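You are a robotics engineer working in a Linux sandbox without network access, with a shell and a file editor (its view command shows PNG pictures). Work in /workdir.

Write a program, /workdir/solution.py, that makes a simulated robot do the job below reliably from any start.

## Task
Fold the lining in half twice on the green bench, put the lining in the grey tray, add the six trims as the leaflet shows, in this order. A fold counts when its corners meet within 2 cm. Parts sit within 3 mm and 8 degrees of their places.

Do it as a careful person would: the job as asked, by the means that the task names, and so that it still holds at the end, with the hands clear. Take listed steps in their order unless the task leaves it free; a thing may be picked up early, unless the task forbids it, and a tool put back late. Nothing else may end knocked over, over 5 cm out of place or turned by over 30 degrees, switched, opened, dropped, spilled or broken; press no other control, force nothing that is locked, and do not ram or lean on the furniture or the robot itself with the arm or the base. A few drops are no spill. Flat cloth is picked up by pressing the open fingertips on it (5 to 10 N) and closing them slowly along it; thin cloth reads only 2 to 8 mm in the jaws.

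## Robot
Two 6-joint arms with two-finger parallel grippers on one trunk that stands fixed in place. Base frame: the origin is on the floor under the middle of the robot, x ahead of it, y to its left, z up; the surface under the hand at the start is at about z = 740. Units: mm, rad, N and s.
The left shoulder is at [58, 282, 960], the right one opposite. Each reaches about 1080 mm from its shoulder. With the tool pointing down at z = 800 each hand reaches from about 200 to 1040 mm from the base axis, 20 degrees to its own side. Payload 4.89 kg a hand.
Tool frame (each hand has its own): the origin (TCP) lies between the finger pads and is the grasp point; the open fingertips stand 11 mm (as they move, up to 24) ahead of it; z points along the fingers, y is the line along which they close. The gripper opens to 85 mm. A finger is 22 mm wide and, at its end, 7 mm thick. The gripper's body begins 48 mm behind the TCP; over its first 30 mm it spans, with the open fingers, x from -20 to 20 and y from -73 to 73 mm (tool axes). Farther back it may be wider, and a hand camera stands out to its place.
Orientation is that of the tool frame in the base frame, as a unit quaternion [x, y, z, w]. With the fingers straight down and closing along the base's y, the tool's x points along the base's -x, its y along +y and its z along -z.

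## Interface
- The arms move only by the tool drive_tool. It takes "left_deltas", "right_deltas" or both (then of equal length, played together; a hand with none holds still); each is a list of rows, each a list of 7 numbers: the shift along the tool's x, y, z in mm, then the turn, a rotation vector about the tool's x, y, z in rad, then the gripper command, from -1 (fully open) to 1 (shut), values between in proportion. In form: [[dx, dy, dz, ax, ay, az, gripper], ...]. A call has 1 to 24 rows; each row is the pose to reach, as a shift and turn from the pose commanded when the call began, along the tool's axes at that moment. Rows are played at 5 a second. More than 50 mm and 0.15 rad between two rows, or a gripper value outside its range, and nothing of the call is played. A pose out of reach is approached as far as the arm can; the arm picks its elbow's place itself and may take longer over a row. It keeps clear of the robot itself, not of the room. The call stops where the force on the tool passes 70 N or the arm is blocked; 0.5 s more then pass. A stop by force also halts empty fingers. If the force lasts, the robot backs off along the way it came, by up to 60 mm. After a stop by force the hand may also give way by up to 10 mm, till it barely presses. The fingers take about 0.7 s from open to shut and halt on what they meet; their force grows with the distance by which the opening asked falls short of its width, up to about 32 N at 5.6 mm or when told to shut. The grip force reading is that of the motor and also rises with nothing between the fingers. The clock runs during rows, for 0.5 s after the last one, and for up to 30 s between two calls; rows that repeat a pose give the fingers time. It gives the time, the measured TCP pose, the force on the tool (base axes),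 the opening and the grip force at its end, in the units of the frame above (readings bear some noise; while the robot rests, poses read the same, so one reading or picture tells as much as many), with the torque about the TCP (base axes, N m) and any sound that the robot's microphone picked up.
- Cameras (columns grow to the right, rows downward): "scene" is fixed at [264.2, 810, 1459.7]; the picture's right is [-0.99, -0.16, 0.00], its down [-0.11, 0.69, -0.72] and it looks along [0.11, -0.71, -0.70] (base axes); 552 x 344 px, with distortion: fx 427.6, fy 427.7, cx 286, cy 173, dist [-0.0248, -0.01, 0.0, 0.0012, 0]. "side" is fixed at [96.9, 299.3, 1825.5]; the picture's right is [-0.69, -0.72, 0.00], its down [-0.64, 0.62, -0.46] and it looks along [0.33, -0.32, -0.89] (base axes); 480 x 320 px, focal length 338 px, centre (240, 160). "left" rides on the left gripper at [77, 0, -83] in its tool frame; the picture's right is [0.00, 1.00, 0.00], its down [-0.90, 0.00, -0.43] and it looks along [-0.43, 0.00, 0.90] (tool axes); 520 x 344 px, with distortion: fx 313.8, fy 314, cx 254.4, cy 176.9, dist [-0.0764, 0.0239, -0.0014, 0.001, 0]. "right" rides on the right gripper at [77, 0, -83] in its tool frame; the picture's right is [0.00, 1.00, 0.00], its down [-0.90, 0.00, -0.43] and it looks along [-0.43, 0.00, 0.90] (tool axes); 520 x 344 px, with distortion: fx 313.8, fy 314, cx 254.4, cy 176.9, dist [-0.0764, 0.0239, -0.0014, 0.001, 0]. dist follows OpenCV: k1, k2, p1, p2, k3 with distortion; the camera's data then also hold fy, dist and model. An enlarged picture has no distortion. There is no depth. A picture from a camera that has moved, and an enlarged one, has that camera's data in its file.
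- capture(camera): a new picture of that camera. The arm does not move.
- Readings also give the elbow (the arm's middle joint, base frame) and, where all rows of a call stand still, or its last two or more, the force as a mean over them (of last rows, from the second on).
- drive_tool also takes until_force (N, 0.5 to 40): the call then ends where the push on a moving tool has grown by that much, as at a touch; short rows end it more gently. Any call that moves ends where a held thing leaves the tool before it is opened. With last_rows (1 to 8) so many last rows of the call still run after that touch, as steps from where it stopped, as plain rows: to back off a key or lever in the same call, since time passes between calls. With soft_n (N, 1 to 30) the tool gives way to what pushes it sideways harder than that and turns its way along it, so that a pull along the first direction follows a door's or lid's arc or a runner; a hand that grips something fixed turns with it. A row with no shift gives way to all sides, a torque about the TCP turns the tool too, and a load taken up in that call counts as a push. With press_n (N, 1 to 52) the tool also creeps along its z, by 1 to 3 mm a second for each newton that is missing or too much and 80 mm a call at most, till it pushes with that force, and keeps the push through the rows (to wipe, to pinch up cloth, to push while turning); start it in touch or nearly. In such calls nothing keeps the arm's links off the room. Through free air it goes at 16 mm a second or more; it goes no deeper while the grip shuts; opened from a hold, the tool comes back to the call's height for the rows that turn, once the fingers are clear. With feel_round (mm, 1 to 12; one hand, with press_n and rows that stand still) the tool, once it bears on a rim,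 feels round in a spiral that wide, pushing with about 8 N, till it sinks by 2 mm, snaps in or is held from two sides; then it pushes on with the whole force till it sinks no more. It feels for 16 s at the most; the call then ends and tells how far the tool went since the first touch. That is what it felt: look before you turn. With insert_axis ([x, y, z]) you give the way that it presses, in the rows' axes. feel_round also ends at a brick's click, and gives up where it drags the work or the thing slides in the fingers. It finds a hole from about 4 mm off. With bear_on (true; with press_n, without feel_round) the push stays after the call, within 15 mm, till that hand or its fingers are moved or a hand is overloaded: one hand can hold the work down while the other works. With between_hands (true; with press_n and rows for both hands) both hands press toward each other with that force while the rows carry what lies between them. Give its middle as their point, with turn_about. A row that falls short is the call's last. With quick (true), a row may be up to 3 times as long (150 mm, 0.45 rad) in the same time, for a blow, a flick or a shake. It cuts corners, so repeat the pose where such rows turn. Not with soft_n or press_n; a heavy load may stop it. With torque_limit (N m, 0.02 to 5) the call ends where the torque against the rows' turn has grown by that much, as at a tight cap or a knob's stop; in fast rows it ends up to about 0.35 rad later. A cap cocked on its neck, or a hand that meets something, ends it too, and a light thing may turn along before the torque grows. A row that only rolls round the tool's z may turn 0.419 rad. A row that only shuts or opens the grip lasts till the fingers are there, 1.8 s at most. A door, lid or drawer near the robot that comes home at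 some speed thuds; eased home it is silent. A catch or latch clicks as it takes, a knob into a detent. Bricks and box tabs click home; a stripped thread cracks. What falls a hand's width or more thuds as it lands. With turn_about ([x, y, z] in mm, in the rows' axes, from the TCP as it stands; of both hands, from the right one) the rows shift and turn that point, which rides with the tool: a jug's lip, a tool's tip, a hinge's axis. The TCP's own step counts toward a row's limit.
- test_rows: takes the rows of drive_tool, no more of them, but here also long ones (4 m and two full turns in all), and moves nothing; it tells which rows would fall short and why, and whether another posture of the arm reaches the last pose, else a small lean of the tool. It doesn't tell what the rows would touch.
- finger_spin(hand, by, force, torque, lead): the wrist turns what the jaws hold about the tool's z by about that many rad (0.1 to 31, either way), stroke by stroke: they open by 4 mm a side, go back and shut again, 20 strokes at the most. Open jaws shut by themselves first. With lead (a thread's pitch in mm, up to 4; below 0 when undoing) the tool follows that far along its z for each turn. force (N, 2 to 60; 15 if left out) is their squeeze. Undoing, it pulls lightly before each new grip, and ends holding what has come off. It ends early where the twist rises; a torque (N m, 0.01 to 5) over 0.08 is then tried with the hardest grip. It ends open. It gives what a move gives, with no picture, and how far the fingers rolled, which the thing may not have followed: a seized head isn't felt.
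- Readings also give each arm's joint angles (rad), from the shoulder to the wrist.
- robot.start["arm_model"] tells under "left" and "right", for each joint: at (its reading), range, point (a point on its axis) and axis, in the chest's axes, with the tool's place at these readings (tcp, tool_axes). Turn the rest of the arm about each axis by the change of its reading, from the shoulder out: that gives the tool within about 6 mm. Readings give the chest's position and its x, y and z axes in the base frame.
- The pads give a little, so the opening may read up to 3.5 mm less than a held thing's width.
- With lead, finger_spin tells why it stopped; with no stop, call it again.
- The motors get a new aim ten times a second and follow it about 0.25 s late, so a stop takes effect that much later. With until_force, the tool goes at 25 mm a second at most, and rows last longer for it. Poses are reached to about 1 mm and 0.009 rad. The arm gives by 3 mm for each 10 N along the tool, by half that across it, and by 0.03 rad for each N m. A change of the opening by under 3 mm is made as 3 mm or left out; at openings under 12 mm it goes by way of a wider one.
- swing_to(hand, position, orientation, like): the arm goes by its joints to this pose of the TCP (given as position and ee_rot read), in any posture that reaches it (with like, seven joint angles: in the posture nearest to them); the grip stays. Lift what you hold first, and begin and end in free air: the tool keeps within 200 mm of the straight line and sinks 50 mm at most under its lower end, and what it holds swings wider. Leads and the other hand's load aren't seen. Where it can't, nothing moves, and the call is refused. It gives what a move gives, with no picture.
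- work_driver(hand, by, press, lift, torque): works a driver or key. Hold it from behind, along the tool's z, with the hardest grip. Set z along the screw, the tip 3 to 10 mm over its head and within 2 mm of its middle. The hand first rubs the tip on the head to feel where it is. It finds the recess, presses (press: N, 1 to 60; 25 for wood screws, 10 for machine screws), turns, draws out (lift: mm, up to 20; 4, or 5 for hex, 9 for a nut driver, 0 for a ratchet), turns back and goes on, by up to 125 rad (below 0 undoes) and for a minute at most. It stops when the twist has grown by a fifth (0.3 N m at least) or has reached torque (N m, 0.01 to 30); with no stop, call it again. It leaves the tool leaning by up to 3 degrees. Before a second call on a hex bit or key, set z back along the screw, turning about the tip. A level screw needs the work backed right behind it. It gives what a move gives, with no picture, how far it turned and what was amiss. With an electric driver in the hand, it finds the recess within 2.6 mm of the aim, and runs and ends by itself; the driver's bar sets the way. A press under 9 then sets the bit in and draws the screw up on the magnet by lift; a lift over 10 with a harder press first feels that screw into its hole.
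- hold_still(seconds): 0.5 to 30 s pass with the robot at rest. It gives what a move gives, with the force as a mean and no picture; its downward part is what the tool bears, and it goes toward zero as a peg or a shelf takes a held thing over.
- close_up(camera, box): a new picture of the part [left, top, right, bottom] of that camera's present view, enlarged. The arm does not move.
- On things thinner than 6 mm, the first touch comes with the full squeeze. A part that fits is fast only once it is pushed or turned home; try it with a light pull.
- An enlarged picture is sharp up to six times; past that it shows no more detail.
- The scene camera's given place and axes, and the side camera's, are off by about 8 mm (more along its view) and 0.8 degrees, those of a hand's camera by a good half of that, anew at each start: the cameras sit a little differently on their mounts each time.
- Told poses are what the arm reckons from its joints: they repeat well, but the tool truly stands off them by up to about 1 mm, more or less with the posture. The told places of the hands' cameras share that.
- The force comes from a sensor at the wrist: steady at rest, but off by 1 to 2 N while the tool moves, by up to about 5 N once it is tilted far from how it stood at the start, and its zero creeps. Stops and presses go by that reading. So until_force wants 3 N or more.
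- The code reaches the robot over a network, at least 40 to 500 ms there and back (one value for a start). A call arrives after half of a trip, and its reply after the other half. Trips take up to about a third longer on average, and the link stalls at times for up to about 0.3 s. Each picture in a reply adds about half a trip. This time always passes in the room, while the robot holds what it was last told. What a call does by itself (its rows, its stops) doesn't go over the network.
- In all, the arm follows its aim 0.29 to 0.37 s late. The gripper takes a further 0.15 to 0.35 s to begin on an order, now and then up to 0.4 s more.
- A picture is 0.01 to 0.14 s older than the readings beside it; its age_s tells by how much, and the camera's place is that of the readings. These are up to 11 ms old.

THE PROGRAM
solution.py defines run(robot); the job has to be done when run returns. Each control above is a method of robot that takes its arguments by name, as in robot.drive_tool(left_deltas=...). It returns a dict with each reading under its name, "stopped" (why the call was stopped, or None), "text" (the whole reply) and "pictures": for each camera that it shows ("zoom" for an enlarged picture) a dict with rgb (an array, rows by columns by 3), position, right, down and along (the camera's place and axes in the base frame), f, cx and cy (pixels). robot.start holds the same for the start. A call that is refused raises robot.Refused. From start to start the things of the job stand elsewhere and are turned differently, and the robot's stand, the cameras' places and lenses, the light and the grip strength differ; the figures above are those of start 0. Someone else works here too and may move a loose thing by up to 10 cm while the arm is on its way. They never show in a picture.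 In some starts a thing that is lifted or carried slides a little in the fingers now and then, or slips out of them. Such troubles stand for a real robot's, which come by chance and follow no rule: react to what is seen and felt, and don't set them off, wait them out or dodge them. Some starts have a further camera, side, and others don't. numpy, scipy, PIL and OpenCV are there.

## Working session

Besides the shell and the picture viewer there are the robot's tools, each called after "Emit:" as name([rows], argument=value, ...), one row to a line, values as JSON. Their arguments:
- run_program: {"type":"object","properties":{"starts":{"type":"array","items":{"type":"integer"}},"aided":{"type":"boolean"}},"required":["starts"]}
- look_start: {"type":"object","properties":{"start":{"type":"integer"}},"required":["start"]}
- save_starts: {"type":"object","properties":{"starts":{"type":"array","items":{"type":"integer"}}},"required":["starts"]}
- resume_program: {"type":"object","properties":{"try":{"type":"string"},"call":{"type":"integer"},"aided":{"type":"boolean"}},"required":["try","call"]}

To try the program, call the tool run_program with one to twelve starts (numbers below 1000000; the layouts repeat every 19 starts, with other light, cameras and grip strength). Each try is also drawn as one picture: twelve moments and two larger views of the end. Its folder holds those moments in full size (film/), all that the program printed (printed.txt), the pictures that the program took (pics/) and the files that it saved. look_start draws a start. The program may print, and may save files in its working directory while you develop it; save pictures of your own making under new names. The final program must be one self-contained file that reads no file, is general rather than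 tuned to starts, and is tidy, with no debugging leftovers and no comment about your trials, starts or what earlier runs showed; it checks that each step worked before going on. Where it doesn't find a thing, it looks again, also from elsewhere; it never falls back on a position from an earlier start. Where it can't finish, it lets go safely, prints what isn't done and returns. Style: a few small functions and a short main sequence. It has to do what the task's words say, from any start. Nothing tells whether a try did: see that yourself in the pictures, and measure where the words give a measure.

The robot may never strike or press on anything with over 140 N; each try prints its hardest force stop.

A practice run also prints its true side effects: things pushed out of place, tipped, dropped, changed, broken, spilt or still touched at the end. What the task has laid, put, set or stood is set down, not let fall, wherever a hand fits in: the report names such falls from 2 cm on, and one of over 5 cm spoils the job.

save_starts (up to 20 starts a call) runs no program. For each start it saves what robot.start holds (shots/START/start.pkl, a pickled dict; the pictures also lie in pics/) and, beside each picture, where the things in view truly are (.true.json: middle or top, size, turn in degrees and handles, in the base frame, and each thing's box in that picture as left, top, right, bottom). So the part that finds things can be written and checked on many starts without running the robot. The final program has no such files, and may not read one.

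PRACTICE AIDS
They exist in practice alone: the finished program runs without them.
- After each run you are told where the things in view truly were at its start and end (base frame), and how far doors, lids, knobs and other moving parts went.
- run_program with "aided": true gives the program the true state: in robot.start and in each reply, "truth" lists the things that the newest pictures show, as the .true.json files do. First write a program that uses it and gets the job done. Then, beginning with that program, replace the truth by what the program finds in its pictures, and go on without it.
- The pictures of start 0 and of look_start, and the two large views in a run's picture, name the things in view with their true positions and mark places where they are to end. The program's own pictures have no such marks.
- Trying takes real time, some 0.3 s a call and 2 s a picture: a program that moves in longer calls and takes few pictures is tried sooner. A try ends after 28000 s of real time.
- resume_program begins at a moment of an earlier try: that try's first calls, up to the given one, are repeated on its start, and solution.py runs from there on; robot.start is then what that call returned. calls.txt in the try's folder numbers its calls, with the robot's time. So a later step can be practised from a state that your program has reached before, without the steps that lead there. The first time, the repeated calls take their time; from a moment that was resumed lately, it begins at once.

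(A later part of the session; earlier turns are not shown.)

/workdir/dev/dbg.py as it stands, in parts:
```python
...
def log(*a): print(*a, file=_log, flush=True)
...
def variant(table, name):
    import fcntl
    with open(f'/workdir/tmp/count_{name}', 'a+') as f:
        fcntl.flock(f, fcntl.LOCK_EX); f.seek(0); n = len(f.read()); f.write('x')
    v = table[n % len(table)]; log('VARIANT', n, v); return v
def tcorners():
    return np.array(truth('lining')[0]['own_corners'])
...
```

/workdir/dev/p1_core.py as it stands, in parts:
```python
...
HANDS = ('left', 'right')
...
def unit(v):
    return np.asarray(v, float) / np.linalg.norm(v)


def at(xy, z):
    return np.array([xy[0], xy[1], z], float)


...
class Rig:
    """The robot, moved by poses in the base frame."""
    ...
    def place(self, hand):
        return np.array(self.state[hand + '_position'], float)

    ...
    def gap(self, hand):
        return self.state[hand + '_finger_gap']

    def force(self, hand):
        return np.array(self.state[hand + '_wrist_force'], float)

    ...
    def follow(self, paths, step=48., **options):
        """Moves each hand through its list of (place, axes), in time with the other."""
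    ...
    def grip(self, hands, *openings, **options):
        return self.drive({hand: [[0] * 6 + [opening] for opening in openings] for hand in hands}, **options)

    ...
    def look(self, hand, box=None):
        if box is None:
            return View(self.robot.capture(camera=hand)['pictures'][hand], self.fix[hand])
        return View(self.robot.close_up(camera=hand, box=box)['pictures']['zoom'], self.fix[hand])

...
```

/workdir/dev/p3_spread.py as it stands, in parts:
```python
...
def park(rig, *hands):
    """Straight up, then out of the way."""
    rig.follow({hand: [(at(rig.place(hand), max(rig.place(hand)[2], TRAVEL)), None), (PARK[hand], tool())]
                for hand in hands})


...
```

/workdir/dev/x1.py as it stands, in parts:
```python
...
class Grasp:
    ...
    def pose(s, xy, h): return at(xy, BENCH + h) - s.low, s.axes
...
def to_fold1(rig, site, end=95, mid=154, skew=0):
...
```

```bash
cd /workdir; cat dev/x1.py; cat dev/e15.py; cat dev/dbg.py; cat dev/mk
```

```text
SIDE = 310.
class Grasp0:
    def __init__(s, hand, corner, towards, v, side=13.):
        s.edge, s.close = sorted(corner.edges, key=lambda e: -e @ towards)
        inward = unit(s.edge - (s.edge @ s.close) * s.close)
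        s.held = corner.place + s.close * v['D'] + inward * side
        s.xy = s.held - s.close * v['opening'] / 2
        s.yaw = half_turn(heading(s.close) - 90, -60 if hand == 'left' else 60)
        s.axes = tool(s.yaw)
def pinch0(rig, grasps, opening):
    rig.opening.update({hand: opening for hand in grasps})
    rig.follow({hand: [(at(g.xy, 900), g.axes), (at(g.xy, BENCH + 28), g.axes)] for hand, g in grasps.items()})
    rig.grip(grasps, *[opening] * 5, press_n=7)
    ops = [*np.linspace(opening, 0, 12)[1:], 0, 0, 0]
    lag = [opening] + ops[:-1]
    rig.drive({h: [[*(g.axes.T @ at(g.close, 0)) * (opening - l) / 2, 0, 0, 0, o] for o, l in zip(ops, lag)] for h, g in grasps.items()}, press_n=7)
    rig.grip(grasps, 0, 0)
    return all(rig.gap(hand) > 0.8 for hand in grasps)
def release(rig, hands):
    rig.grip(hands, *np.linspace(8, 80, 5), 80, 80)
    rig.follow({hand: [(rig.place(hand) + [0, 0, 80], None)] for hand in hands}, step=25)
def tip_pose(hand, tip, yaw, trail=0.):
    """fingertips at tip; trail>0: wrist towards -x"""
    for t in np.arange(trail, -40, -1.):
        axes = Rotation.from_euler('y', -t, degrees=True).as_matrix() @ tool(yaw)
        place = tip - axes[:, 2] * 25
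        if np.linalg.norm((place - axes[:, 2] * 242)[:2] - SHOULDER[hand]) > np.interp(place[2], [850, 1090], [290, 180]): break
    return place, axes
def lay2(rig, site, left, right, v):
    across = unit(left.place - right.place)
    G = {'left': Grasp0('left', left, -across, v), 'right': Grasp0('right', right, across, v)}
    rig.follow({hand: [(at(g.xy, TRAVEL), g.axes)] for hand, g in G.items()})
    if not pinch0(rig, G, v['opening']):
        release(rig, HANDS); raise Failed('pinch')
    sides = {'left': np.array([0., 1.]), 'right': np.array([0., -1.])}
    yaw = {h: half_turn(90, G[h].yaw + (heading(-sides[h]) - heading(G[h].edge) + 180) % 360 - 180) for h in HANDS}
    log('yaws', yaw, {h: G[h].yaw for h in HANDS})
    width = min(np.linalg.norm(G['left'].held - G['right'].held), SIDE - 70)
    high = BENCH + SIDE - v['D'] + 25
    x0 = site[0] - 175
    P = lambda h, x, z, w, t=0: tip_pose(h, at([x, site[1]] + sides[h] * w / 2, z), yaw[h], t)
    rig.follow({h: [(at(G[h].held, 900), None), P(h, x0 + 80, high, width)] for h in HANDS}, step=30)
    rig.follow({h: [(P(h, x0 + 80, high, SIDE + 10)[0], None)] for h in HANDS}, step=5, until_force=3)
    width = rig.place('left')[1] - rig.place('right')[1] - 4
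    log('width', width, st(rig))
    xe = site[0] + SIDE / 2 - 40
    rig.follow({h: [P(h, x0, high, width)] for h in HANDS}, step=15)
    rig.wait(1.5)
    rig.follow({h: [P(h, x0 + 10, high - 25, width), P(h, xe - 60, BENCH + 30, width), P(h, xe, BENCH + 10, width)] for h in HANDS}, step=15)
    log('laid', st(rig))
    release(rig, HANDS)
def nearest(lining, xy):
    return min(lining.corners(), key=lambda c: np.linalg.norm(c.place - xy[:2]))

class Grasp:
    def __init__(s, xy, close, lean=(0, 0), yaw0=0., shift=0.):
        s.xy, s.close, s.shift = np.array(xy, float), unit(close), shift
        lean = np.radians(lean)
        s.axes = Rotation.from_rotvec([-lean[1], lean[0], 0]).as_matrix() @ tool(half_turn(heading(close) - 90, yaw0))
        s.low = s.axes[:, 2] * 25 - s.axes[:, 0] * 10 * np.clip(s.axes[2, 0] * 10, -1, 1)
    def pose(s, xy, h): return at(xy, BENCH + h) - s.low, s.axes
def pinch2(rig, grasps, opening, F=7, rate=4):
    rig.opening.update({hand: opening for hand in grasps})
    rig.follow({hand: [g.pose(g.xy, 130), g.pose(g.xy, 8)] for hand, g in grasps.items()})
    rig.grip(grasps, *[opening] * 6, press_n=F)
    ops = [*np.linspace(opening, 0, min(int(opening / rate), 21) + 1)[1:], 0, 0, 0]
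    lag = [opening] + ops[:-1]
    rig.drive({h: [[*(g.axes.T @ at(g.close, 0)) * g.shift * (opening - l) / 2, 0, 0, 0, o] for o, l in zip(ops, lag)] for h, g in grasps.items()}, press_n=F)
    rig.grip(grasps, 0, 0)
    return all(rig.gap(hand) > 0.8 for hand in grasps)

def errs(tag):
    c = tcorners(); tlog(tag); log('ERR all', [int(np.linalg.norm(c[i] - c[j])) for i in range(4) for j in range(i)])
def leaned(g, xy, h, way, trail):
    R = Rotation.from_rotvec(np.radians(trail) * np.array([-way[1], way[0], 0])).as_matrix()
    return at(xy, BENCH + h) - R @ g.low, R @ g.axes
def drape(rig, G, ends, way, length, drag=45, h1=12, trail=0., first=0.2, peek=False):
    high = length + 20
    S = {h: ends[h] - way * (length + drag) for h in G}
    rig.follow({h: [g.pose(g.xy, high)] for h, g in G.items()}, step=15)
    rig.follow({h: [g.pose(S[h], high)] for h, g in G.items()}, step=15)
    rig.wait(1.5)
    if peek: rig.look('right'); tlog('HANG')
    rig.follow({h: [leaned(g, S[h] + way * drag * first, high - 25, way, trail * .2), leaned(g, ends[h] - way * 45, 30, way, trail), leaned(g, ends[h], h1 + trail / 5, way, trail)] for h, g in G.items()}, step=15)
    if peek: rig.look('right'); tlog('DOWN')
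    release(rig, list(G))
def to_fold1(rig, site, end=95, mid=154, skew=0):
    v = dict(D=36, opening=42)
    L = find_lining(rig, np.array([420., -340.]))
    c = tcorners(); a, b = nearest(L, c[2]), nearest(L, c[3]); a.place, b.place = c[2][:2], c[3][:2]
    lay2(rig, site, a, b, v)
    find_lining(rig, site); tlog('LAID')
    c = tcorners()[:, :2]
    across = unit(c[1] - c[0]); G = {}
    for h, n, f, s in (('left', c[1], c[2], -1), ('right', c[0], c[3], 1)):
        d = unit(f - n); G[h] = Grasp(n + d * (mid + s * skew) + across * s * 13, d, yaw0=60 * s)
    rig.follow({h: [g.pose(g.xy, 300)] for h, g in G.items()})
    if not pinch2(rig, G, 42): release(rig, HANDS); raise Failed('pinch')
    way = np.array([across[1], -across[0]])
    drape(rig, G, {h: G[h].xy + way * end for h in G}, way, 135)
    L = find_lining(rig, site + [30, 0]); errs('FOLD1')
    return L
trace(state=('pinch2',))
def rel(tag):
    c = tcorners(); log('REL', tag, [[int(x) for x in p] for p in c - c.mean(0)], 'at', c.mean(0).astype(int), 'spread', int(max(np.linalg.norm(a - b) for a in c for b in c)))
def reachable(hand, place, axes):
    tip = place + axes[:, 2] * 25
    for t in np.arange(0, 45, 1.):
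        a = Rotation.from_euler('y', t, degrees=True).as_matrix() @ axes
        p = tip - a[:, 2] * 25
        if np.linalg.norm((p - a[:, 2] * 242)[:2] - SHOULDER[hand]) > np.interp(p[2], [850, 1090], [290, 180]): break
    return p, a
def edge_grasp(held, inward, opening, lean=(0, 0), yaw0=0.):
    g = Grasp(held - inward * opening / 2, inward, lean, yaw0, shift=1); g.held = held
    return g
def sfold(rig, G, line, d, D, find, k=22, drag=40, apex=75, h1=10):
    """line[h]: where that hand's track crosses the bottom edge's final place"""
    L = SIDE - D
    P = lambda h, u, z: reachable(h, *G[h].pose(line[h] + d * u, z))
    rig.follow({h: [g.pose(g.held, 25), g.pose(g.held - d * 80, 170), P(h, 100, L + 25)] for h, g in G.items()}, step=20)
    rig.wait(1.5); rig.look('right'); tlog('HANG')
    rig.follow({h: [P(h, 85, L - 8), P(h, -10, L - 28), P(h, -120, L - 110), P(h, -165, L - 165)] for h in G}, step=12)
    for h in G: rig.look(h)
    tlog('HALF'); log('HALF', st(rig))
    line = find(line)
    rig.follow({h: [P(h, -k - 100, apex + 10), P(h, -k - 30, apex * .6), P(h, -k, h1)] for h in G}, step=12)
    release(rig, list(G))
def rot2(v, deg):
    c, s = np.cos(np.radians(deg)), np.sin(np.radians(deg)); return np.array([c * v[0] - s * v[1], s * v[0] + c * v[1]])
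def turned(g, deg):
    import copy; n = copy.copy(g); R = Rotation.from_euler('z', deg, degrees=True).as_matrix(); n.axes, n.low = R @ g.axes, R @ g.low; return n
def to_strip(rig, site, direct, crease):
    L = find_lining(rig, np.array([420., -340.]))
    c = tcorners(); a, b = nearest(L, c[2]), nearest(L, c[3]); a.place, b.place = c[2][:2], c[3][:2]
    lay2(rig, site, a, b, dict(D=36, opening=42))
    find_lining(rig, site)
    c = tcorners()[:, :2]; G = {}
    if direct:
        way = unit(c[2] - c[1] + c[3] - c[0])
        G = {'left': Grasp((c[2] + c[3]) / 2 - way * 13, c[2] - c[3]), 'right': Grasp((c[0] + c[1]) / 2 + way * 13, c[1] - c[0])}
    else:
        across = unit(c[1] - c[0])
        for h, n, f, s in (('left', c[1], c[2], -1), ('right', c[0], c[3], 1)):
            d = unit(f - n); G[h] = Grasp(n + d * 155 + across * s * 13, d, yaw0=60 * s)
    rig.follow({h: [g.pose(g.xy, 300)] for h, g in G.items()})
    if not pinch2(rig, G, 42): release(rig, HANDS); raise Failed('pinch')
    half = (G['left'].xy - G['right'].xy) / 2; mid = G['right'].xy + half; turn = -heading(half)
    S = {'left': 1, 'right': -1}
    P = lambda h, m, z, k=1: reachable(h, *turned(G[h], turn * k).pose(m + S[h] * rot2(half, turn * k), z))
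    start = crease - [0, 180]
    rig.follow({h: [P(h, mid, 155, 0)] + [P(h, mid + (start - mid) * k, 155, k) for k in (.2, .4, .6, .8, 1)] for h in G}, step=15)
    rig.wait(1.5)
    rig.follow({h: [P(h, start + [0, 9], 130), P(h, crease - [0, 45], 30), P(h, crease, 12)] for h in G}, step=15)
    release(rig, HANDS)
    L = find_lining(rig, crease - [0, 60]); errs('FOLD1')
    return L
def tilt(g, deg):
    R = Rotation.from_rotvec(np.radians(deg) * np.array([-g.close[1], g.close[0], 0])).as_matrix(); g.axes, g.low = R @ g.axes, R @ g.low; return g

TABLE = [dict(direct=d, D=D, tilt=t, hs=hs, F=F) for d, D, t, hs, F in
  [(0, 40, 0, 5, 7), (0, 40, -1.5, 9, 7), (0, 44, 0, 13, 10), (0, 44, -1.5, 7, 10), (1, 40, 0, 5, 7), (1, 40, -1.5, 9, 7), (1, 36, 0, 13, 10), (1, 36, -1.5, 7, 10)]]
def run(robot):
    v = variant(TABLE, 'e15')
    rig = Rig(robot); park(rig, *HANDS)
    site = np.array([425., -164.])
    L = to_strip(rig, site, v['direct'], np.array([400., -50.]))
    c = tcorners()[:, :2]; o = c[np.argsort(c[:, 0])]; near, far = o[:2].mean(0), o[2:].mean(0)
    d = unit(near - far); side = np.array([d[1], -d[0]]); D = v['D']; op = D + 6 + abs((o[2] - o[3]) @ d) / 2
    corner = far + side * abs((o[2] - o[3]) @ side) / 2
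    G = {'right': tilt(edge_grasp(corner + d * D + side * 13, d, op, yaw0=90), v['tilt']), 'left': edge_grasp(corner + d * D + side * 146, d, op, side * 28, yaw0=90)}
    rig.follow({h: [g.pose(g.xy, 300)] for h, g in G.items()})
    rig.opening.update({hand: op for hand in G})
    rig.follow({hand: [g.pose(g.xy, 130), g.pose(g.xy, 8)] for hand, g in G.items()})
    rig.grip(G, *[op] * 6, press_n=v['F']); log('REL press', op, rig.place('right'), rig.state['right_ft_torque'], rig.force('right'))
    ops = [*np.linspace(op, 0, 12)[1:], 0, 0, 0]; lag = [op] + ops[:-1]
    rig.drive({h: [[*(g.axes.T @ at(g.close, 0)) * (op - l) / 2, 0, 0, 0, o] for o, l in zip(ops, lag)] for h, g in G.items()}, press_n=v['F'])
    rig.grip(G, 0, 0); log('REL gaps', rig.gap('left'), rig.gap('right'))
    span = np.linalg.norm(near - far)
    P = lambda h, u, z: reachable(h, *G[h].pose(G[h].held + d * (u - D), z))
    rig.follow({h: [P(h, D + 5, 45)] for h in G}, step=12)
    rig.look('right', [100, 70, 420, 282]); tlog('UP')
    rig.follow({h: [P(h, 120, 85), P(h, 200, 75), P(h, span - 70, 35), P(h, span - D + 4, 12)] for h in G}, step=12)
    rig.look('right', [100, 70, 420, 282]); rel('DOWN')
    ops = [15, 30, 45, 60, 60, 60]; lag = [0] + ops[:-1]
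    rig.drive({h: [[*(rig.axes(h).T @ at(d, 0)) * l * .35, 0, 0, 0, o] for o, l in zip(ops, lag)] for h in G})
    rig.look('right', [100, 70, 420, 282]); rel('OPEN')
    u = span - D + 25
    rig.follow({h: [P(h, u, v['hs'] - 5), P(h, u + 60, v['hs'] - 5)] for h in G}, step=6)
    rig.look('right', [100, 70, 420, 282]); rel('SWEPT')
    rig.follow({h: [(rig.place(h) + [0, 0, 80], None), (rig.place(h) + [100, 0, 200], None)] for h in G}, step=25)
    L = find_lining(rig, site - [80, 0]); rel('FOLD2')
    rig.look('right', [150, 20, 370, 200])


import pickle, time, functools, os
np.set_printoptions(precision=1, suppress=True, linewidth=200)
_log = open('log.txt', 'a'); _t0 = time.time(); _n = [0]; _calls = [0]; _rig = [None]
def log(*a): print(*a, file=_log, flush=True)
def truth(name, state=None):
    return [t for t in (state or _last[0]).get('truth') or [] if t['name'] == name]
_last = [{}]
def st(rig, hands=HANDS):
    return ' '.join(f"{h[0]}{rig.place(h)} F{rig.force(h)} g{rig.gap(h)}/{rig.state[h + '_grip_force']}" for h in hands)
class _Robot:
    def __init__(s, r): s._r = r; s.start = _last[0] = r.start; s.Refused = r.Refused
    def __getattr__(s, k):
        def f(**kw):
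            _calls[0] += 1
            r = getattr(s._r, k)(**kw)
            if r.get('truth'): _last[0] = r
            if k in ('capture', 'close_up'):
                _n[0] += 1
                cam = kw['camera']
                pickle.dump({'r': r, 'fix': _rig[0].fix.get(cam) if _rig[0] else None, 'hand': cam}, open(f's{_n[0]:03d}_{cam[0]}.pkl', 'wb'))
                cv2.imwrite(f's{_n[0]:03d}_{cam[0]}.png', next(iter(r['pictures'].values()))['rgb'][:, :, ::-1])
            elif k != 'test_rows':
                extra = [l for l in r['text'].split('\n') if not any(w in l for w in ('_position', '_ee_rot', '_force', '_torque', '_gap', 'joint', 'elbow', 'chest', 'clock', 'mean force', 'stops so far', 'hardest press'))]
                extra = [l[:260] for l in extra + [l for l in r['text'].split('\n') if 'short' in l or 'reach' in l or 'other arm' in l] if 'stopped in' not in l]
                if r.get('stopped') or extra: log(f"    !call {_calls[0]} {k} {[(a, b) for a, b in kw.items() if 'deltas' not in a]} stopped={str(r.get('stopped'))[:75]} {extra}")
            return r
        return f
_init = Rig.__init__
def _rinit(s, robot):
    _init(s, _Robot(robot)); _rig[0] = s
Rig.__init__ = _rinit
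def _short(a):
    if isinstance(a, (Rig, Bench)): return ''
    if isinstance(a, Corner): return f'C{a.place} d{a.doubt:.1f}'
    if isinstance(a, Lining):
        t = truth('lining')
        return f"L area {a.area / 9e4:.2f} c{a.centre} {[_short(c) for c in a.corners()[:4]]}" + (f" TRUE {[[int(x) for x in c] for c in t[0]['own_corners']]} open {t[0]['lies_open']}" if t else '')
    if isinstance(a, dict): return str({k: _short(v) for k, v in a.items()})
    if isinstance(a, (tuple, list)): return '(' + ' '.join(_short(v) for v in a) + ')'
    if isinstance(a, np.ndarray) and a.size > 6: return ''
    if isinstance(a, float): return f'{a:.1f}'
    if hasattr(a, '__dict__'): return type(a).__name__ + str({k: _short(v) for k, v in a.__dict__.items() if isinstance(v, (float, int, str, np.ndarray)) and np.size(v) < 7})
    return str(a)
def trace(*names, state=()):
    for name in names + tuple(state):
        def wrap(f, name=name):
            def g(*a, **k):
                c = _calls[0]
                try: r = f(*a, **k)
                except Failed as e: log(f'{name} FAILED {e}'); raise
                rig = _rig[0]
                log(f"[{c}-{_calls[0]} s{_n[0]} t{rig.state['clock']:.0f} r{time.time() - _t0:.0f}] {name} {' '.join(_short(x) for x in a)} {_short(k) if k else ''} -> {_short(r) if r is not None else ''}", st(rig) if name in state else '')
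                return r
            return g
        if name in globals(): globals()[name] = wrap(globals()[name])
def keep(rig, bench, **more):
    pickle.dump(dict(fix=rig.fix, bench=bench.__dict__, **more), open('keep.pkl', 'wb'))
def restore(rig, run):
    import glob
    k = pickle.load(open(glob.glob(f'/workdir/runs/{run}/keep.pkl')[0], 'rb'))
    rig.fix = k['fix']; b = Bench.__new__(Bench); b.__dict__.update(k['bench'])
    for h in HANDS: rig.opening[h] = 0. if rig.state[h + '_grip_force'] > 8 else rig.gap(h)
    return b
def variant(table, name):
    import fcntl
    with open(f'/workdir/tmp/count_{name}', 'a+') as f:
        fcntl.flock(f, fcntl.LOCK_EX); f.seek(0); n = len(f.read()); f.write('x')
    v = table[n % len(table)]; log('VARIANT', n, v); return v
def tcorners():
    return np.array(truth('lining')[0]['own_corners'])
def tlog(tag):
    t = truth('lining')[0]; c = tcorners()
    log(tag, [[int(x) for x in p] for p in c], 'sides', [int(np.linalg.norm(c[i] - c[i - 1])) for i in range(4)], 'open', t['lies_open'], 'top', t['top_z'], {k: v for k, v in t.items() if k not in ('name', 'centre', 'corners', 'top_z', 'own_corners', 'lies_open', 'box')})
#!/bin/bash
cd /workdir; f=""; for n in "$@"; do f="$f dev/$n.py"; rm -f tmp/count_$n; done; cat dev/p[0-9]_*.py dev/dbg.py $f > solution.py; python3 -m py_compile solution.py; date
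```

```bash
cd /workdir; cat dev/p2_clothsee.py dev/p3_spread.py; cat shots/0/pics/*scene*.true.json | head -c 3500; ls runs | tail -12
```

```text
# ---------------------------------------------------------------- seeing the lining

SIDE = 300.             # of the square lining
MAP_ORIGIN, MAP_SIZE = np.array([100., -950.]), np.array([800., 1400.])


def hsv(rgb, blur=1.):
    return np.moveaxis(cv2.cvtColor(cv2.GaussianBlur(rgb, (0, 0), blur), cv2.COLOR_RGB2HSV).astype(float), -1, 0)


def largest(mask):
    labels, count = ndimage.label(mask)
    return labels == 1 + np.argmax(np.bincount(labels.ravel())[1:]) if count else mask


def is_lining(rgb):
    hue, saturation, value = hsv(rgb)
    return (hue > 17) & (hue < 36) & (saturation > 140) & (value > 35)


def warmth(rgb):
    return (rgb[..., 0] - rgb[..., 2]) / (rgb[..., 0] + rgb[..., 2] + 5)


def is_bench(rgb):
    hue, saturation, value = hsv(rgb)
    return (hue > 45) & (hue < 100) & (saturation > 35) & (value > 15)


class Lining:
    """The lining's outline and corners, from a picture taken above it."""

    def __init__(self, view, z=BENCH + 2):
        self.view, self.plan = view, view.plan(MAP_ORIGIN, MAP_SIZE, z)
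        core = largest(ndimage.binary_opening(is_lining(self.plan), iterations=2))
        self.area, self.whole = 0., False
        if core.sum() < 4000:
            return
        soft = cv2.GaussianBlur(self.plan.astype(np.float32), (0, 0), 1.)
        near = ndimage.distance_transform_edt(~core)
        rim = 0.4 * np.median(soft[core], 0) + 0.6 * np.median(soft[(near > 5) & (near < 12)], 0)
        self.mask = ndimage.binary_fill_holes(largest((warmth(soft) > warmth(rim)) & (near < 15)))
        outline = max(cv2.findContours(self.mask.astype(np.uint8), cv2.RETR_EXTERNAL, cv2.CHAIN_APPROX_NONE)[0], key=len)
        outline = ndimage.gaussian_filter1d(outline[:, 0, ::-1] + MAP_ORIGIN, 1.5, axis=0, mode='wrap')
        run = np.r_[0, np.cumsum(np.linalg.norm(np.diff(outline, axis=0), axis=1))]
        self.outline = np.stack([np.interp(np.arange(run[-1]), run, c) for c in outline.T], -1)
        self.area = float(self.mask.sum())
        self.centre = np.array(ndimage.center_of_mass(self.mask)) + MAP_ORIGIN
        self.shade = np.log(soft[..., :2].sum(-1) + 1)
        self.whole = np.mean(self.plan[(near > 4) & (near < 8)].max(1) == 0) < 0.002

    def corners(self):
        """The outline's tips, the likeliest true corner first."""
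        ahead, behind = (np.roll(self.outline, k, 0) - self.outline for k in (-16, 16))
        angle = np.degrees(np.arctan2(ahead[:, 0] * behind[:, 1] - ahead[:, 1] * behind[:, 0],
                                      np.sum(ahead * behind, 1))) % 360
        tips = np.flatnonzero((angle == ndimage.minimum_filter1d(angle, 31, mode='wrap')) & (angle < 140))
        return sorted((Corner(self, i) for i in tips), key=lambda corner: corner.doubt)


class Corner:
    """A tip of the outline: its place, its two edges, and how unlike a flat corner it is."""

    def __init__(self, lining, index):
        outline, self.index = lining.outline, index
        arms = [outline[(index + way * np.arange(5, 45)) % len(outline)] for way in (1, -1)]
        self.edges = [unit(arm[15:25].mean(0) - arm[:10].mean(0)) for arm in arms]
        self.place = outline[index]
        self.angle = np.degrees(np.arccos(np.clip(self.edges[0] @ self.edges[1], -1, 1)))
        normals = [np.array([-edge[1], edge[0]]) for edge in self.edges]
        self.bend = max(np.abs((arm - arm[:25].mean(0)) @ n).max() for arm, n in zip(arms, normals))
        self.blunt = max(abs((self.place - arm[:25].mean(0)) @ n) for arm, n in zip(arms, normals))
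        u, v = np.meshgrid(np.arange(6, 40, 2.), np.arange(6, 40, 2.))
        inside = self.place + u.reshape(-1, 1) * self.edges[0] + v.reshape(-1, 1) * self.edges[1]
        self.uneven = np.std(ndimage.map_coordinates(lining.shade, (inside - MAP_ORIGIN).T, order=1, mode='nearest'))
        self.doubt = np.linalg.norm([(self.angle - 88) / 15, self.bend / 5, self.blunt / 3, self.uneven / 0.04])


# ---------------------------------------------------------------- the survey

PARK = {'left': np.array([450., 380., TRAVEL]), 'right': np.array([450., -420., TRAVEL])}
SURVEY = [([480, -60, BENCH], 540, 0, 0), ([630, -40, 800], 450, 0, 10), ([600, 40, 800], 420, 60, 30),
          ([630, -40, 800], 380, 0, 45), ([600, -100, 800], 420, -60, 30), ([520, 80, 780], 430, 0, 25)]


def park(rig, *hands):
    """Straight up, then out of the way."""
    rig.follow({hand: [(at(rig.place(hand), max(rig.place(hand)[2], TRAVEL)), None), (PARK[hand], tool())]
                for hand in hands})


class Bench:
    """Where the bench is bare (or under the lining), and the site on it for folding."""

    def __init__(self, views):
        plans = [view.plan(MAP_ORIGIN, MAP_SIZE, BENCH, 4.) for view in views]
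        bare = np.any([ndimage.binary_opening(is_bench(plan) | is_lining(plan)) for plan in plans], 0)
        bare = ndimage.binary_fill_holes(largest(ndimage.binary_closing(bare, iterations=2)))
        self.clearance = 4 * ndimage.distance_transform_edt(bare)
        for depth in range(360, 300, -8):
            fits = np.argwhere(ndimage.minimum_filter(bare, (depth // 4, 100), mode='constant')) * 4 + MAP_ORIGIN
            fits = fits[(fits[:, 1] > -450) & (fits[:, 1] < 0)]
            if len(fits):
                self.site = fits[fits[:, 1] > fits[:, 1].max() - 10].mean(0)
                return
        raise Failed('there is no room on the bench to spread the lining')

    def room(self, xy):
        return ndimage.map_coordinates(self.clearance, (np.reshape(xy, (-1, 2)) - MAP_ORIGIN).T / 4, order=1)


def survey(rig):
    """Finds how each hand's camera really sits, from its pictures of the leaflet and the tray."""
    park(rig, *HANDS)
    views = []
    for hand in HANDS:
        pictures = []
        for shift in (0, -80, 80):
            pictures += [rig.look_at(hand, np.add(target, [0, shift, 0]), *how).picture for target, *how in SURVEY]
            fix = mount_error(pictures)
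            if fix is not None:
                break
        else:
            raise Failed(f'the {hand} camera could not be calibrated')
        rig.fix[hand] = fix
        views += [View(picture, fix) for picture in pictures]
        if hand == 'right':
            views += [rig.look_at(hand, at([x, -500], BENCH), 540) for x in (620, 470)]
        else:
            park(rig, hand)
    return Bench(views)


# ---------------------------------------------------------------- handling cloth

PINCH = 55.             # opening of the fingers as they are pressed on the cloth
SHUT_ON_BENCH = BENCH + 25


def lean_out(hand, place, yaw):
    """Tool axes that keep the wrist off the robot where the place is near the hand's shoulder."""
    out = np.asarray(place[:2]) - SHOULDER[hand]
    short = np.interp(place[2], [850, 1090], [295, 180]) - np.linalg.norm(out)
    tilt = np.arcsin(np.clip(short / 242, 0, 0.6))
    return Rotation.from_rotvec(tilt * unit([-out[1], out[0], 0])).as_matrix() @ tool(yaw)


def reaches(hand, xy):
    return 285 < np.linalg.norm(xy - SHOULDER[hand]) < REACH


def find_lining(rig, guess):
    """Looks from above until the whole lining is in the middle of the picture."""
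    for hand in HANDS:
        if rig.place(hand)[2] < TRAVEL - 5:
            rig.go(hand, at(rig.place(hand), TRAVEL))
    if rig.place('left')[1] < 250:
        park(rig, 'left')
    elsewhere = [np.array(xy, float) for xy in ([450, -450], [450, -100], [600, -600], [450, 150])]
    for _ in range(8):
        lining = Lining(rig.look_at('right', at(guess + [70, 0], BENCH), 520))
        if lining.area and lining.whole and np.linalg.norm(lining.centre - guess) < 60:
            return lining
        if not lining.area and not elsewhere:
            break
        guess = lining.centre if lining.area else elsewhere.pop(0)
    raise Failed('the lining was not found')


def pinch(rig, grasps, opening=PINCH):
    """Presses the open fingertips on the cloth and closes them; grasps are (xy, axes) by hand."""
    rig.opening.update({hand: opening for hand in grasps})
    rig.follow({hand: [(at(xy, 900), axes), (at(xy, BENCH + 28), axes)] for hand, (xy, axes) in grasps.items()})
    rig.grip(grasps, *[opening] * 5, press_n=7)
    rig.grip(grasps, *np.linspace(opening, 0, 10), 0, 0, 0, press_n=7)
    rig.grip(grasps, 0, 0)
    return all(rig.gap(hand) > 0.8 for hand in grasps)


def let_go(rig, hands, opening=50.):
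    rig.grip(hands, *np.linspace(5, opening, 6), opening, opening)
    rig.follow({hand: [(rig.place(hand) + [0, 0, 80], None)] for hand in hands}, step=25)


def corner_grasp(corner, towards, inset=-4.):
    """One finger just off the corner, the other on the edge that runs best `towards`."""
    along, other = sorted(corner.edges, key=lambda edge: -edge @ towards)
    inward = unit(other - (other @ along) * along)
    return corner.place + along * (PINCH / 2 + inset) + inward * 13, tool(half_turn(heading(along) - 90))


def drag(rig, corner, goal, inset):
    """The right hand draws a corner along the bench."""
    xy, axes = corner_grasp(corner, np.array([0., 1.]) * np.sign(sum(corner.edges)[1]), inset)
    if pinch(rig, {'right': (xy, axes)}):
        end = xy + goal - corner.place
        rig.follow({'right': [(at(xy, BENCH + 45), None), (at(end, BENCH + 45), None), (at(end, BENCH + 28), None)]},
                   step=25)
    let_go(rig, ['right'])


def outward_goal(bench, corner):
    """A place to draw a corner to: away from the heap, as far as there is room."""
    away = heading(-sum(corner.edges))
    best, best_worth = corner.place, 0
    for turn in range(-80, 81, 10):
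        for length in range(60, 210, 20):
            way = corner.place + np.outer(np.arange(40, length + 1, 20), bearing(away + turn))
            if bench.room(way).min() < 60 or not reaches('right', way[-1]):
                break
            worth = length * np.cos(np.radians(turn) * 0.7)
            if worth > best_worth and bench.room(way[-1])[0] > 85:
                best, best_worth = way[-1], worth
    return best


def neighbours(lining, corners):
    """Pairs (cost, left, right) of corners that seem to be the ends of one edge, the best first."""
    pairs = []
    for a in corners:
        for b in corners:
            across = a.place - b.place
            run = abs(a.index - b.index)
            run = min(run, len(lining.outline) - run)
            if across[1] > 0 and 215 < np.linalg.norm(across) < SIDE + 35 and run < SIDE + 75:
                cost = a.doubt + b.doubt + abs(np.linalg.norm(across) - SIDE) / 40 + abs(heading(across) - 90) / 60
                pairs.append((cost, a, b))
    return sorted(pairs, key=lambda pair: pair[0])


def lay_out(rig, bench, left, right, inset):
    """Takes two corners, lets the lining hang taut between them and lays it on the site."""
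    across = unit(left.place - right.place)
    grasps = {'left': corner_grasp(left, -across, inset), 'right': corner_grasp(right, across, inset)}
    rig.follow({hand: [(at(xy, TRAVEL), axes)] for hand, (xy, axes) in grasps.items()})
    if not pinch(rig, grasps):
        return let_go(rig, HANDS)
    width = min(np.linalg.norm(grasps['left'][0] - grasps['right'][0]), SIDE - 80)
    start, high = bench.site - [SIDE / 2 - 20, 0], BENCH + SIDE + 50
    sides = {'left': np.array([0., 1.]), 'right': np.array([0., -1.])}
    rig.follow({hand: [(at(grasps[hand][0], 900), None), (at(start + [60, 0] + sides[hand] * width / 2, high), tool())]
                for hand in HANDS}, step=30)
    rig.follow({hand: [(at(start + [60, 0] + sides[hand] * (SIDE / 2 + 10), high), None)] for hand in HANDS},
               step=5, until_force=3)
    width = rig.place('left')[1] - rig.place('right')[1] - 10
    end = bench.site + [SIDE / 2 - 18, 0]
    way = [(start - [20, 0], high), (start, high - 45), (end - [50, 0], BENCH + 60), (end, BENCH + 30)]
    for part in (way[:1], way[1:]):
        rig.wait(1.5)
        rig.follow({hand: [(at(xy + sides[hand] * width / 2, z), None) for xy, z in part] for hand in HANDS}, step=20)
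    let_go(rig, HANDS)


def is_flat(lining):
    (_, _), size, _ = cv2.minAreaRect(lining.outline.astype(np.float32))
    return min(size) > 0.96 * SIDE and lining.area > 0.955 * size[0] * size[1] and \
        sum(corner.doubt < 2.5 for corner in lining.corners()) == 4


def spread_lining(rig, bench):
    """Draws out corners and lays the lining down by two of them until it lies flat on the site."""
    guess = np.array([400., -500.])
    for attempt in range(7):
        lining = find_lining(rig, guess)
        guess, inset = lining.centre, (-4., 2., -8.)[attempt % 3]
        if is_flat(lining) and np.linalg.norm(lining.centre - bench.site) < 35:
            return lining
        corners = [c for c in lining.corners() if bench.room(c.place)[0] > 15]
        pairs = [pair for pair in neighbours(lining, corners) if pair[0] < 7 and reaches('right', pair[2].place)]
        if pairs and reaches('left', pairs[0][1].place) and abs(heading(pairs[0][1].place - pairs[0][2].place) - 90) < 55:
            lay_out(rig, bench, *pairs[0][1:], inset)
            guess = bench.site
        elif pairs and reaches('right', pairs[0][1].place):
            drag(rig, pairs[0][1], bench.site + [80, 110], inset)
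            guess = bench.site - [0, 30]
        else:
            corner = next(c for c in corners if reaches('right', c.place))
            drag(rig, corner, outward_goal(bench, corner), inset)
    raise Failed('the lining could not be spread')
{"time_s": 0.0, "things": [{"name": "lining", "centre": [407.0, -355.0, 753.0], "corners": [[323.0, -423.0, 741.0], [522.0, -417.0, 741.0], [513.0, -279.0, 741.0], [361.0, -203.0, 741.0]], "top_z": 790.0, "own_corners": [[380.0, -401.0, 741.0], [317.0, -346.0, 741.0], [361.0, -203.0, 741.0], [522.0, -417.0, 741.0]], "lies_open": 0.38, "box": [262, 53, 333, 107]}, {"name": "green bench", "top": [620.0, 125.0, 740.0], "size": [1690.0, 800.0], "yaw": 90.0}, {"name": "grey tray", "top": [360.0, 170.0, 746.0], "size": [236.0, 196.0], "yaw": -90.0}, {"name": "small webbing roll", "centre": [540.0, 433.0, 761.0], "size": [56.0, 56.0, 25.0], "yaw": -9.0, "tilt": 0, "foot_top_z": [749.0, 774.0], "box": [157, 271, 190, 305]}, {"name": "small thread cone", "centre": [466.0, 446.0, 788.0], "size": [47.0, 47.0, 78.0], "yaw": -84.0, "tilt": 0, "foot_top_z": [749.0, 827.0], "box": [196, 274, 224, 314]}, {"name": "zip tape roll", "centre": [418.0, 368.0, 764.0], "size": [50.0, 50.0, 30.0], "yaw": -84.0, "tilt": 0, "foot_top_z": [749.0, 779.0], "box": [232, 251, 260, 282]}, {"name": "wound bobbin", "centre": [406.0, 421.0, 755.0], "size": [26.0, 24.0, 12.0], "yaw": 35.0, "tilt": 0, "foot_top_z": [749.0, 760.0], "box": [239, 286, 254, 302]}, {"name": "wound bobbin", "centre": [357.0, 361.0, 755.0], "size": [26.0, 24.0, 12.0], "yaw": -50.0, "tilt": 0, "foot_top_z": [749.0, 760.0], "box": [272, 262, 284, 278]}, {"name": "strap buckle", "centre": [247.0, 392.0, 755.0], "size": [64.0, 33.0, 12.0], "yaw": 75.0, "tilt": 0, "foot_top_z": [749.0, 761.0],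 "box": [320, 274, 348, 312]}, {"name": "tray leaflet", "centre": [690.0, -10.0, 873.0], "size": [420.0, 193.0, 265.0], "yaw": -90.0, "tilt": 0, "foot_top_z": [740.0, 1005.0], "box": [90, 42, 234, 199]}, {"name": "grey tray", "centre": [420.0, 170.0, 774.0], "size": [250.0, 330.0, 68.0], "yaw": -90.0, "tilt": 0, "foot_top_z": [740.0, 808.0], "box": [176, 149, 343, 253]}, {"name": "trims board", "centre": [400.0, 401.0, 747.0], "size": [140.0, 320.0, 15.0], "yaw": -84.0, "tilt": 0, "foot_top_z": [740.0, 755.0], "box": [159, 252, 338, 329]}, {"name": "roll of pouch cloth", "centre": [854.0, -400.0, 782.0], "size": [96.0, 608.0, 84.0], "yaw": -180.0, "tilt": 0, "foot_top_z": [740.0, 824.0]}]}019_start38
019_start57
019_start76
019_start95
020_start0
020_start114
020_start133
020_start19
020_start38
020_start57
020_start76
020_start95
```

View /workdir/start0/pics/000_scene.png

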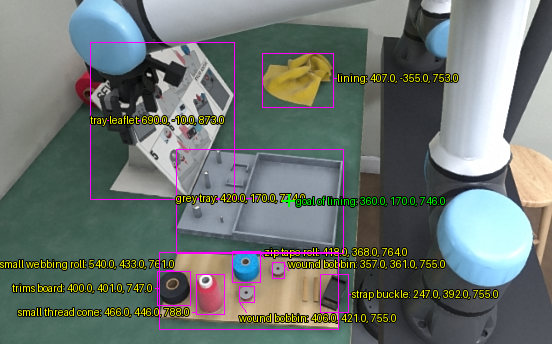

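```bash
cd /workdir; for e in 8 9 10 11 12; do echo "== e$e"; grep -A3 'TABLE' dev/e$e.py | head -6 | cut -c1-330; done; sed -n 1,60p dev/e12.py | cut -c1-200; tmp/lg 020 'FOLD1' 200
```

```text
== e8
TABLE = [dict(D=D, opening=D + o, lean=l, h=h) for D, o, l, h in
         [(29, 5, 0, 5), (29, 14, 25, 5), (35, 5, 25, 12), (35, 14, 0, 12), (23, 8, 0, 12), (23, 14, 25, 5)]]
class Grasp:
    def __init__(s, hand, corner, towards, v, side=13.):
--
    v = variant(TABLE, 'e8')
== e9
TABLE = [dict(D=36, opening=42, mid=m, off=o, sp=sp, way=w) for m, o, sp, w in
         [(40, 0, 22, 1), (40, -25, 40, 1), (44, -45, 22, -1), (36, 0, 40, -1), (44, -25, 30, 1), (40, -60, 15, 1)]]
class Grasp:
    def __init__(s, hand, corner, towards, v, side=13.):
--
    v = variant(TABLE, 'e9')
== e10
TABLE = [dict(mid=m, F=f, lean=l, sp=sp) for m, f, l, sp in [(42, 7, 20, 30), (42, 12, 20, 22), (80, 8, 20, 40), (62, 8, 20, 30)]]
def release(rig, hands):
    rig.grip(hands, *np.linspace(8, 80, 5), 80, 80)
    rig.follow({hand: [(rig.place(hand) + [0, 0, 80], None)] for hand in hands}, step=25)
--
    v = variant(TABLE, 'e10')
== e11
TABLE = [dict(mid=m, edge=e, trail=t, sp=sp, first=f) for m, e, t, sp, f in
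  [(42, 4, 0, 36, .5), (42, 4, 35, 25, .5), (42, 12, 0, 44, .5), (42, 12, 35, 36, .2), (62, 4, 0, 25, .2), (62, 4, 35, 44, .5), (42, -2, 0, 36, .2), (48, 4, 35, 30, .2)]]
def run(robot):
    v = variant(TABLE, 'e11')
    rig = Rig(robot); park(rig, *HANDS)
    site = np.array([415., -164.])
== e12
TABLE = [dict(e=e, mid=m, F=F, rate=r, sp=sp, f1=f1, skew=sk) for e, m, F, r, sp, f1, sk in
  [(15, 66, 7, 4, 44, 151, 0), (25, 66, 7, 4, 58, 151, 2), (15, 85, 7, 4, 72, 151, -2), (25, 85, 7, 4, 44, 148, 0), (25, 44, 7, 4, 58, 148, 2), (33, 66, 7, 4, 72, 148, -2),
   (25, 66, 4, 4, 44, 151, 4), (25, 66, 11, 4, 58, 151, -4), (25, 66, 7, 11, 72, 151, 0), (25, 44, 7, 11, 44, 148, 0), (25, 55, 7, 4, 58, 151, 0), (25, 75, 7, 4, 44, 151, 0)]]
def rel(tag):
--
    v = variant(TABLE, 'e12')

TABLE = [dict(e=e, mid=m, F=F, rate=r, sp=sp, f1=f1, skew=sk) for e, m, F, r, sp, f1, sk in
  [(15, 66, 7, 4, 44, 151, 0), (25, 66, 7, 4, 58, 151, 2), (15, 85, 7, 4, 72, 151, -2), (25, 85, 7, 4, 44, 148, 0), (25, 44, 7, 4, 58, 148, 2), (33, 66, 7, 4, 72, 148, -2),
   (25, 66, 4, 4, 44, 151, 4), (25, 66, 11, 4, 58, 151, -4), (25, 66, 7, 11, 72, 151, 0), (25, 44, 7, 11, 44, 148, 0), (25, 55, 7, 4, 58, 151, 0), (25, 75, 7, 4, 44, 151, 0)]]
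def rel(tag):
    c = tcorners(); log('REL', tag, [[int(x) for x in p] for p in c - c.mean(0)], 'spread', int(max(np.linalg.norm(a - b) for a in c for b in c)))
def run(robot):
    v = variant(TABLE, 'e12')
    rig = Rig(robot); park(rig, *HANDS)
    site = np.array([415., -164.])
    to_fold1(rig, site, mid=v['f1'], skew=v['skew'])
    c = tcorners()[:, :2]; l, r = (c[1] + c[2]) / 2, (c[0] + c[3]) / 2
    log('REL F1 bottom-top', c[2] - c[1], c[3] - c[0])
    across = unit(l - r); way = np.array([across[1], -across[0]]); m = (l + r) / 2 - across * 3
    G = {'right': Grasp(m + way * v['e'], across, -way * 15), 'left': Grasp(m + way * 147, across, way * 20)}
    rig.follow({h: [g.pose(g.xy, 300)] for h, g in G.items()})
    if not pinch2(rig, G, v['mid'], v['F'], v['rate']): release(rig, G); return
    rig.look('right', [130, 90, 390, 262])
    rig.follow({h: [g.pose(g.xy, 40)] for h, g in G.items()}, step=15)
    rig.look('right', [130, 90, 390, 262]); rel('UP')
    _t = tlog
    globals()['tlog'] = rel
    drape(rig, G, {h: g.xy + across * 150 - way * 30 for h, g in G.items()}, across, 155 - v['mid'] / 2, drag=130, first=.5, peek=True)
    L = find_lining(rig, site + [0, 80]); rel('FOLD2')
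    spine = L.outline[np.abs((L.outline - L.centre) @ way) < 15]; spine = spine[(spine - L.centre) @ across > 0].mean(0)
    opening = v['sp'] + 8
    g = Grasp(spine - across * (v['sp'] - opening / 2), -across, shift=1)
    if not pinch2(rig, {'right': g}, opening, 7): release(rig, ['right']); return
    p = rig.place('right')[:2]; d = v['sp'] / 2 - 22
    rig.follow({'right': [g.pose(p + [-5, 15], 30), g.pose([365, 25], 55), g.pose([360, 120], 55), g.pose([360, 190], 40), g.pose([360, 235 - d], 20)]}, step=12)
    rig.look('right'); rel('DRAGGED')
    rig.grip(['right'], 10, 25, 40, 55, 70, 70, 70); rig.go('right', rig.place('right') + [0, 0, 100], step=20)
    L = find_lining(rig, np.array([360., 170.])); rel('TRAY')
== 020_start0
VARIANT 6 {'direct': 1, 'D': 36, 'tilt': 0, 'hs': 13, 'F': 10}
FOLD1 [[243, -185, 741], [249, -181, 741], [563, -179, 741], [555, -191, 743]] sides [312, 7, 314, 14] open 0.5 top 756.0 
 !call 51 drive_tool [] stopped=None ["left hand out of reach, approached as far as the arm can: row 8 (row 8: the arm would meet the robot's body; short by 7.0 mm and 0.0 rad)", "right hand out of re
== 020_start114
VARIANT 5 {'direct': 1, 'D': 40, 'tilt': -1.5, 'hs': 9, 'F': 7}
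 !call 27 drive_tool [('press_n', 7)] stopped=stopped in row 4 (right hand): the held thing left the tool; the commanded []
== 020_start133
VARIANT 7 {'direct': 1, 'D': 36, 'tilt': -1.5, 'hs': 7, 'F': 10}
== 020_start19
VARIANT 4 {'direct': 1, 'D': 40, 'tilt': 0, 'hs': 5, 'F': 7}
== 020_start38
VARIANT 0 {'direct': 0, 'D': 40, 'tilt': 0, 'hs': 5, 'F': 7}
FOLD1 [[243, -181, 741], [553, -152, 741], [557, -188, 741], [246, -185, 741]] sides [5, 311, 36, 311] open 0.51 top 756.0 
 !call 52 drive_tool [] stopped=None ["left hand out of reach, approached as far as the arm can: row 8 (row 8: the arm would meet the robot's body; short by 7.0 mm and 0.0 rad)", "left hand out of rea
== 020_start57
VARIANT 2 {'direct': 0, 'D': 44, 'tilt': 0, 'hs': 13, 'F': 10}
FOLD1 [[246, -183, 743], [557, -179, 741], [559, -188, 741], [246, -189, 742]] sides [6, 311, 9, 313] open 0.51 top 757.0 
 !call 52 drive_tool [] stopped=None ["left hand out of reach, approached as far as the arm can: row 9 (row 9: the arm would meet the robot's body; short by 7.0 mm and 0.0 rad)", "left hand out of rea
== 020_start76
VARIANT 3 {'direct': 0, 'D': 44, 'tilt': -1.5, 'hs': 7, 'F': 10}
FOLD1 [[240, -179, 741], [546, -156, 741], [556, -178, 741], [245, -188, 741]] sides [10, 306, 24, 311] open 0.5 top 755.0 
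 !call 52 drive_tool [] stopped=None ["left hand out of reach, approached as far as the arm can: row 8 (row 8: the arm would meet the robot's body; short by 8.0 mm and 0.0 rad)", "left hand out of rea
== 020_start95
VARIANT 1 {'direct': 0, 'D': 40, 'tilt': -1.5, 'hs': 9, 'F': 7}
 !call 27 drive_tool [('press_n', 7)] stopped=stopped in row 9 (right hand): the held thing left the tool; the commanded []
FOLD1 [[244, -182, 743], [555, -180, 741], [559, -182, 741], [245, -185, 742]] sides [3, 311, 4, 314] open 0.52 top 753.0 
 !call 52 drive_tool [] stopped=None ["left hand out of reach, approached as far as the arm can: row 9 (row 9: the arm would meet the robot's body; short by 7.0 mm and 0.0 rad)", "left hand out of rea
```

```bash
cd /workdir; cat > dev/e16.py <<'E'

import itertools, random
ALL = [dict(F=F, e=e, lean=l, op=op, pl=0) for F in (7, 16, 30) for e, l in ((13, 0), (8, 15), (-2, 0), (30, 0)) for op in (42, 66)] + \
      [dict(F=7, e=e, lean=0, op=42, pl=pl) for e in (3, 10) for pl in (1, 2, 3)]
random.seed(1); SEQ = []
for _ in range(3): a = ALL[:]; random.shuffle(a); SEQ += a
TABLE = [SEQ[i::12][:7] for i in range(12)]
def lens():
    c = tcorners(); return np.array([np.linalg.norm(c[0] - c[1]), np.linalg.norm(c[2] - c[3])])
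def run(robot):
    vs = variant(TABLE, 'e16')
    rig = Rig(robot); park(rig, *HANDS)
    site = np.array([415., -164.])
    to_fold1(rig, site, mid=155)
    H = 'right'
    c = tcorners()[:, :2]
    g = Grasp(c[0] + [-40, 60], [0, 1]); rig.opening[H] = 42
    for name, xy in (('bench', c[0] + [-40, 60]), ('two', c[0] + [80, 60])):
        rig.follow({H: [g.pose(xy, 100), g.pose(xy, 8)]})
        zs = []
        for F in (3, 7, 16, 30):
            rig.grip([H], *[42] * 10, press_n=F); zs.append((F, rig.place(H)[2], rig.force(H)[2]))
        log('Z', name, [(a, float(b), float(c_)) for a, b, c_ in zs])
        if name == 'bench': z0 = zs[0][1]
        rig.follow({H: [g.pose(xy, 60)]})
    for v, row in zip(vs, (7, 3, 11, 5, 9, 7, 3)):
        c = tcorners()[:, :2]; l, r = (c[1] + c[2]) / 2, (c[0] + c[3]) / 2
        across = unit(l - r); way = np.array([across[1], -across[0]])
        k = row / 14; top, bot = c[0] + (c[1] - c[0]) * k, c[3] + (c[2] - c[3]) * k
        m = bot; short = (bot - top) @ way
        g = Grasp(m + way * v['e'], across, -way * v['lean']); op = v['op']
        l0 = lens(); rig.opening[H] = op
        if v['pl']:
            out = g.xy - way * 40
            rig.follow({H: [g.pose(out, 60), (at(out, z0 + 8), None), (at(out, z0 + v['pl']), None)]}, step=20)
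            rig.follow({H: [(at(g.xy, z0 + v['pl']), None)]}, step=5)
        else:
            rig.follow({H: [g.pose(g.xy, 60), g.pose(g.xy, 8)]})
        rig.grip([H], *[op] * 7, press_n=v['F'])
        rig.grip([H], *np.linspace(op, 0, op // 4 + 1)[1:], 0, 0, 0, press_n=v['F']); rig.grip([H], 0, 0)
        rig.look(H, [130, 90, 390, 262]); l1 = lens(); gap = rig.gap(H)
        rig.follow({H: [g.pose(g.xy, 35)]}, step=15)
        rig.look(H, [130, 90, 390, 262]); l2 = lens()
        log('TRIAL', v, 'row', row, f'short {short:.0f}', 'len', l0.astype(int), 'shut', (l0 - l1).astype(int), 'up', (l0 - l2).astype(int), 'gap', gap)
        rig.follow({H: [g.pose(g.xy, 4)]}, step=15)
        rig.grip([H], 0, 0, 0, press_n=6)
        rig.grip([H], *np.linspace(5, 85, 16), 85, 85, press_n=6)
        rig.follow({H: [g.pose(g.xy, 60)]}); rig.look(H)
E
dev/mk x1 e16
```

```text
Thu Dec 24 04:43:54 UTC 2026
```

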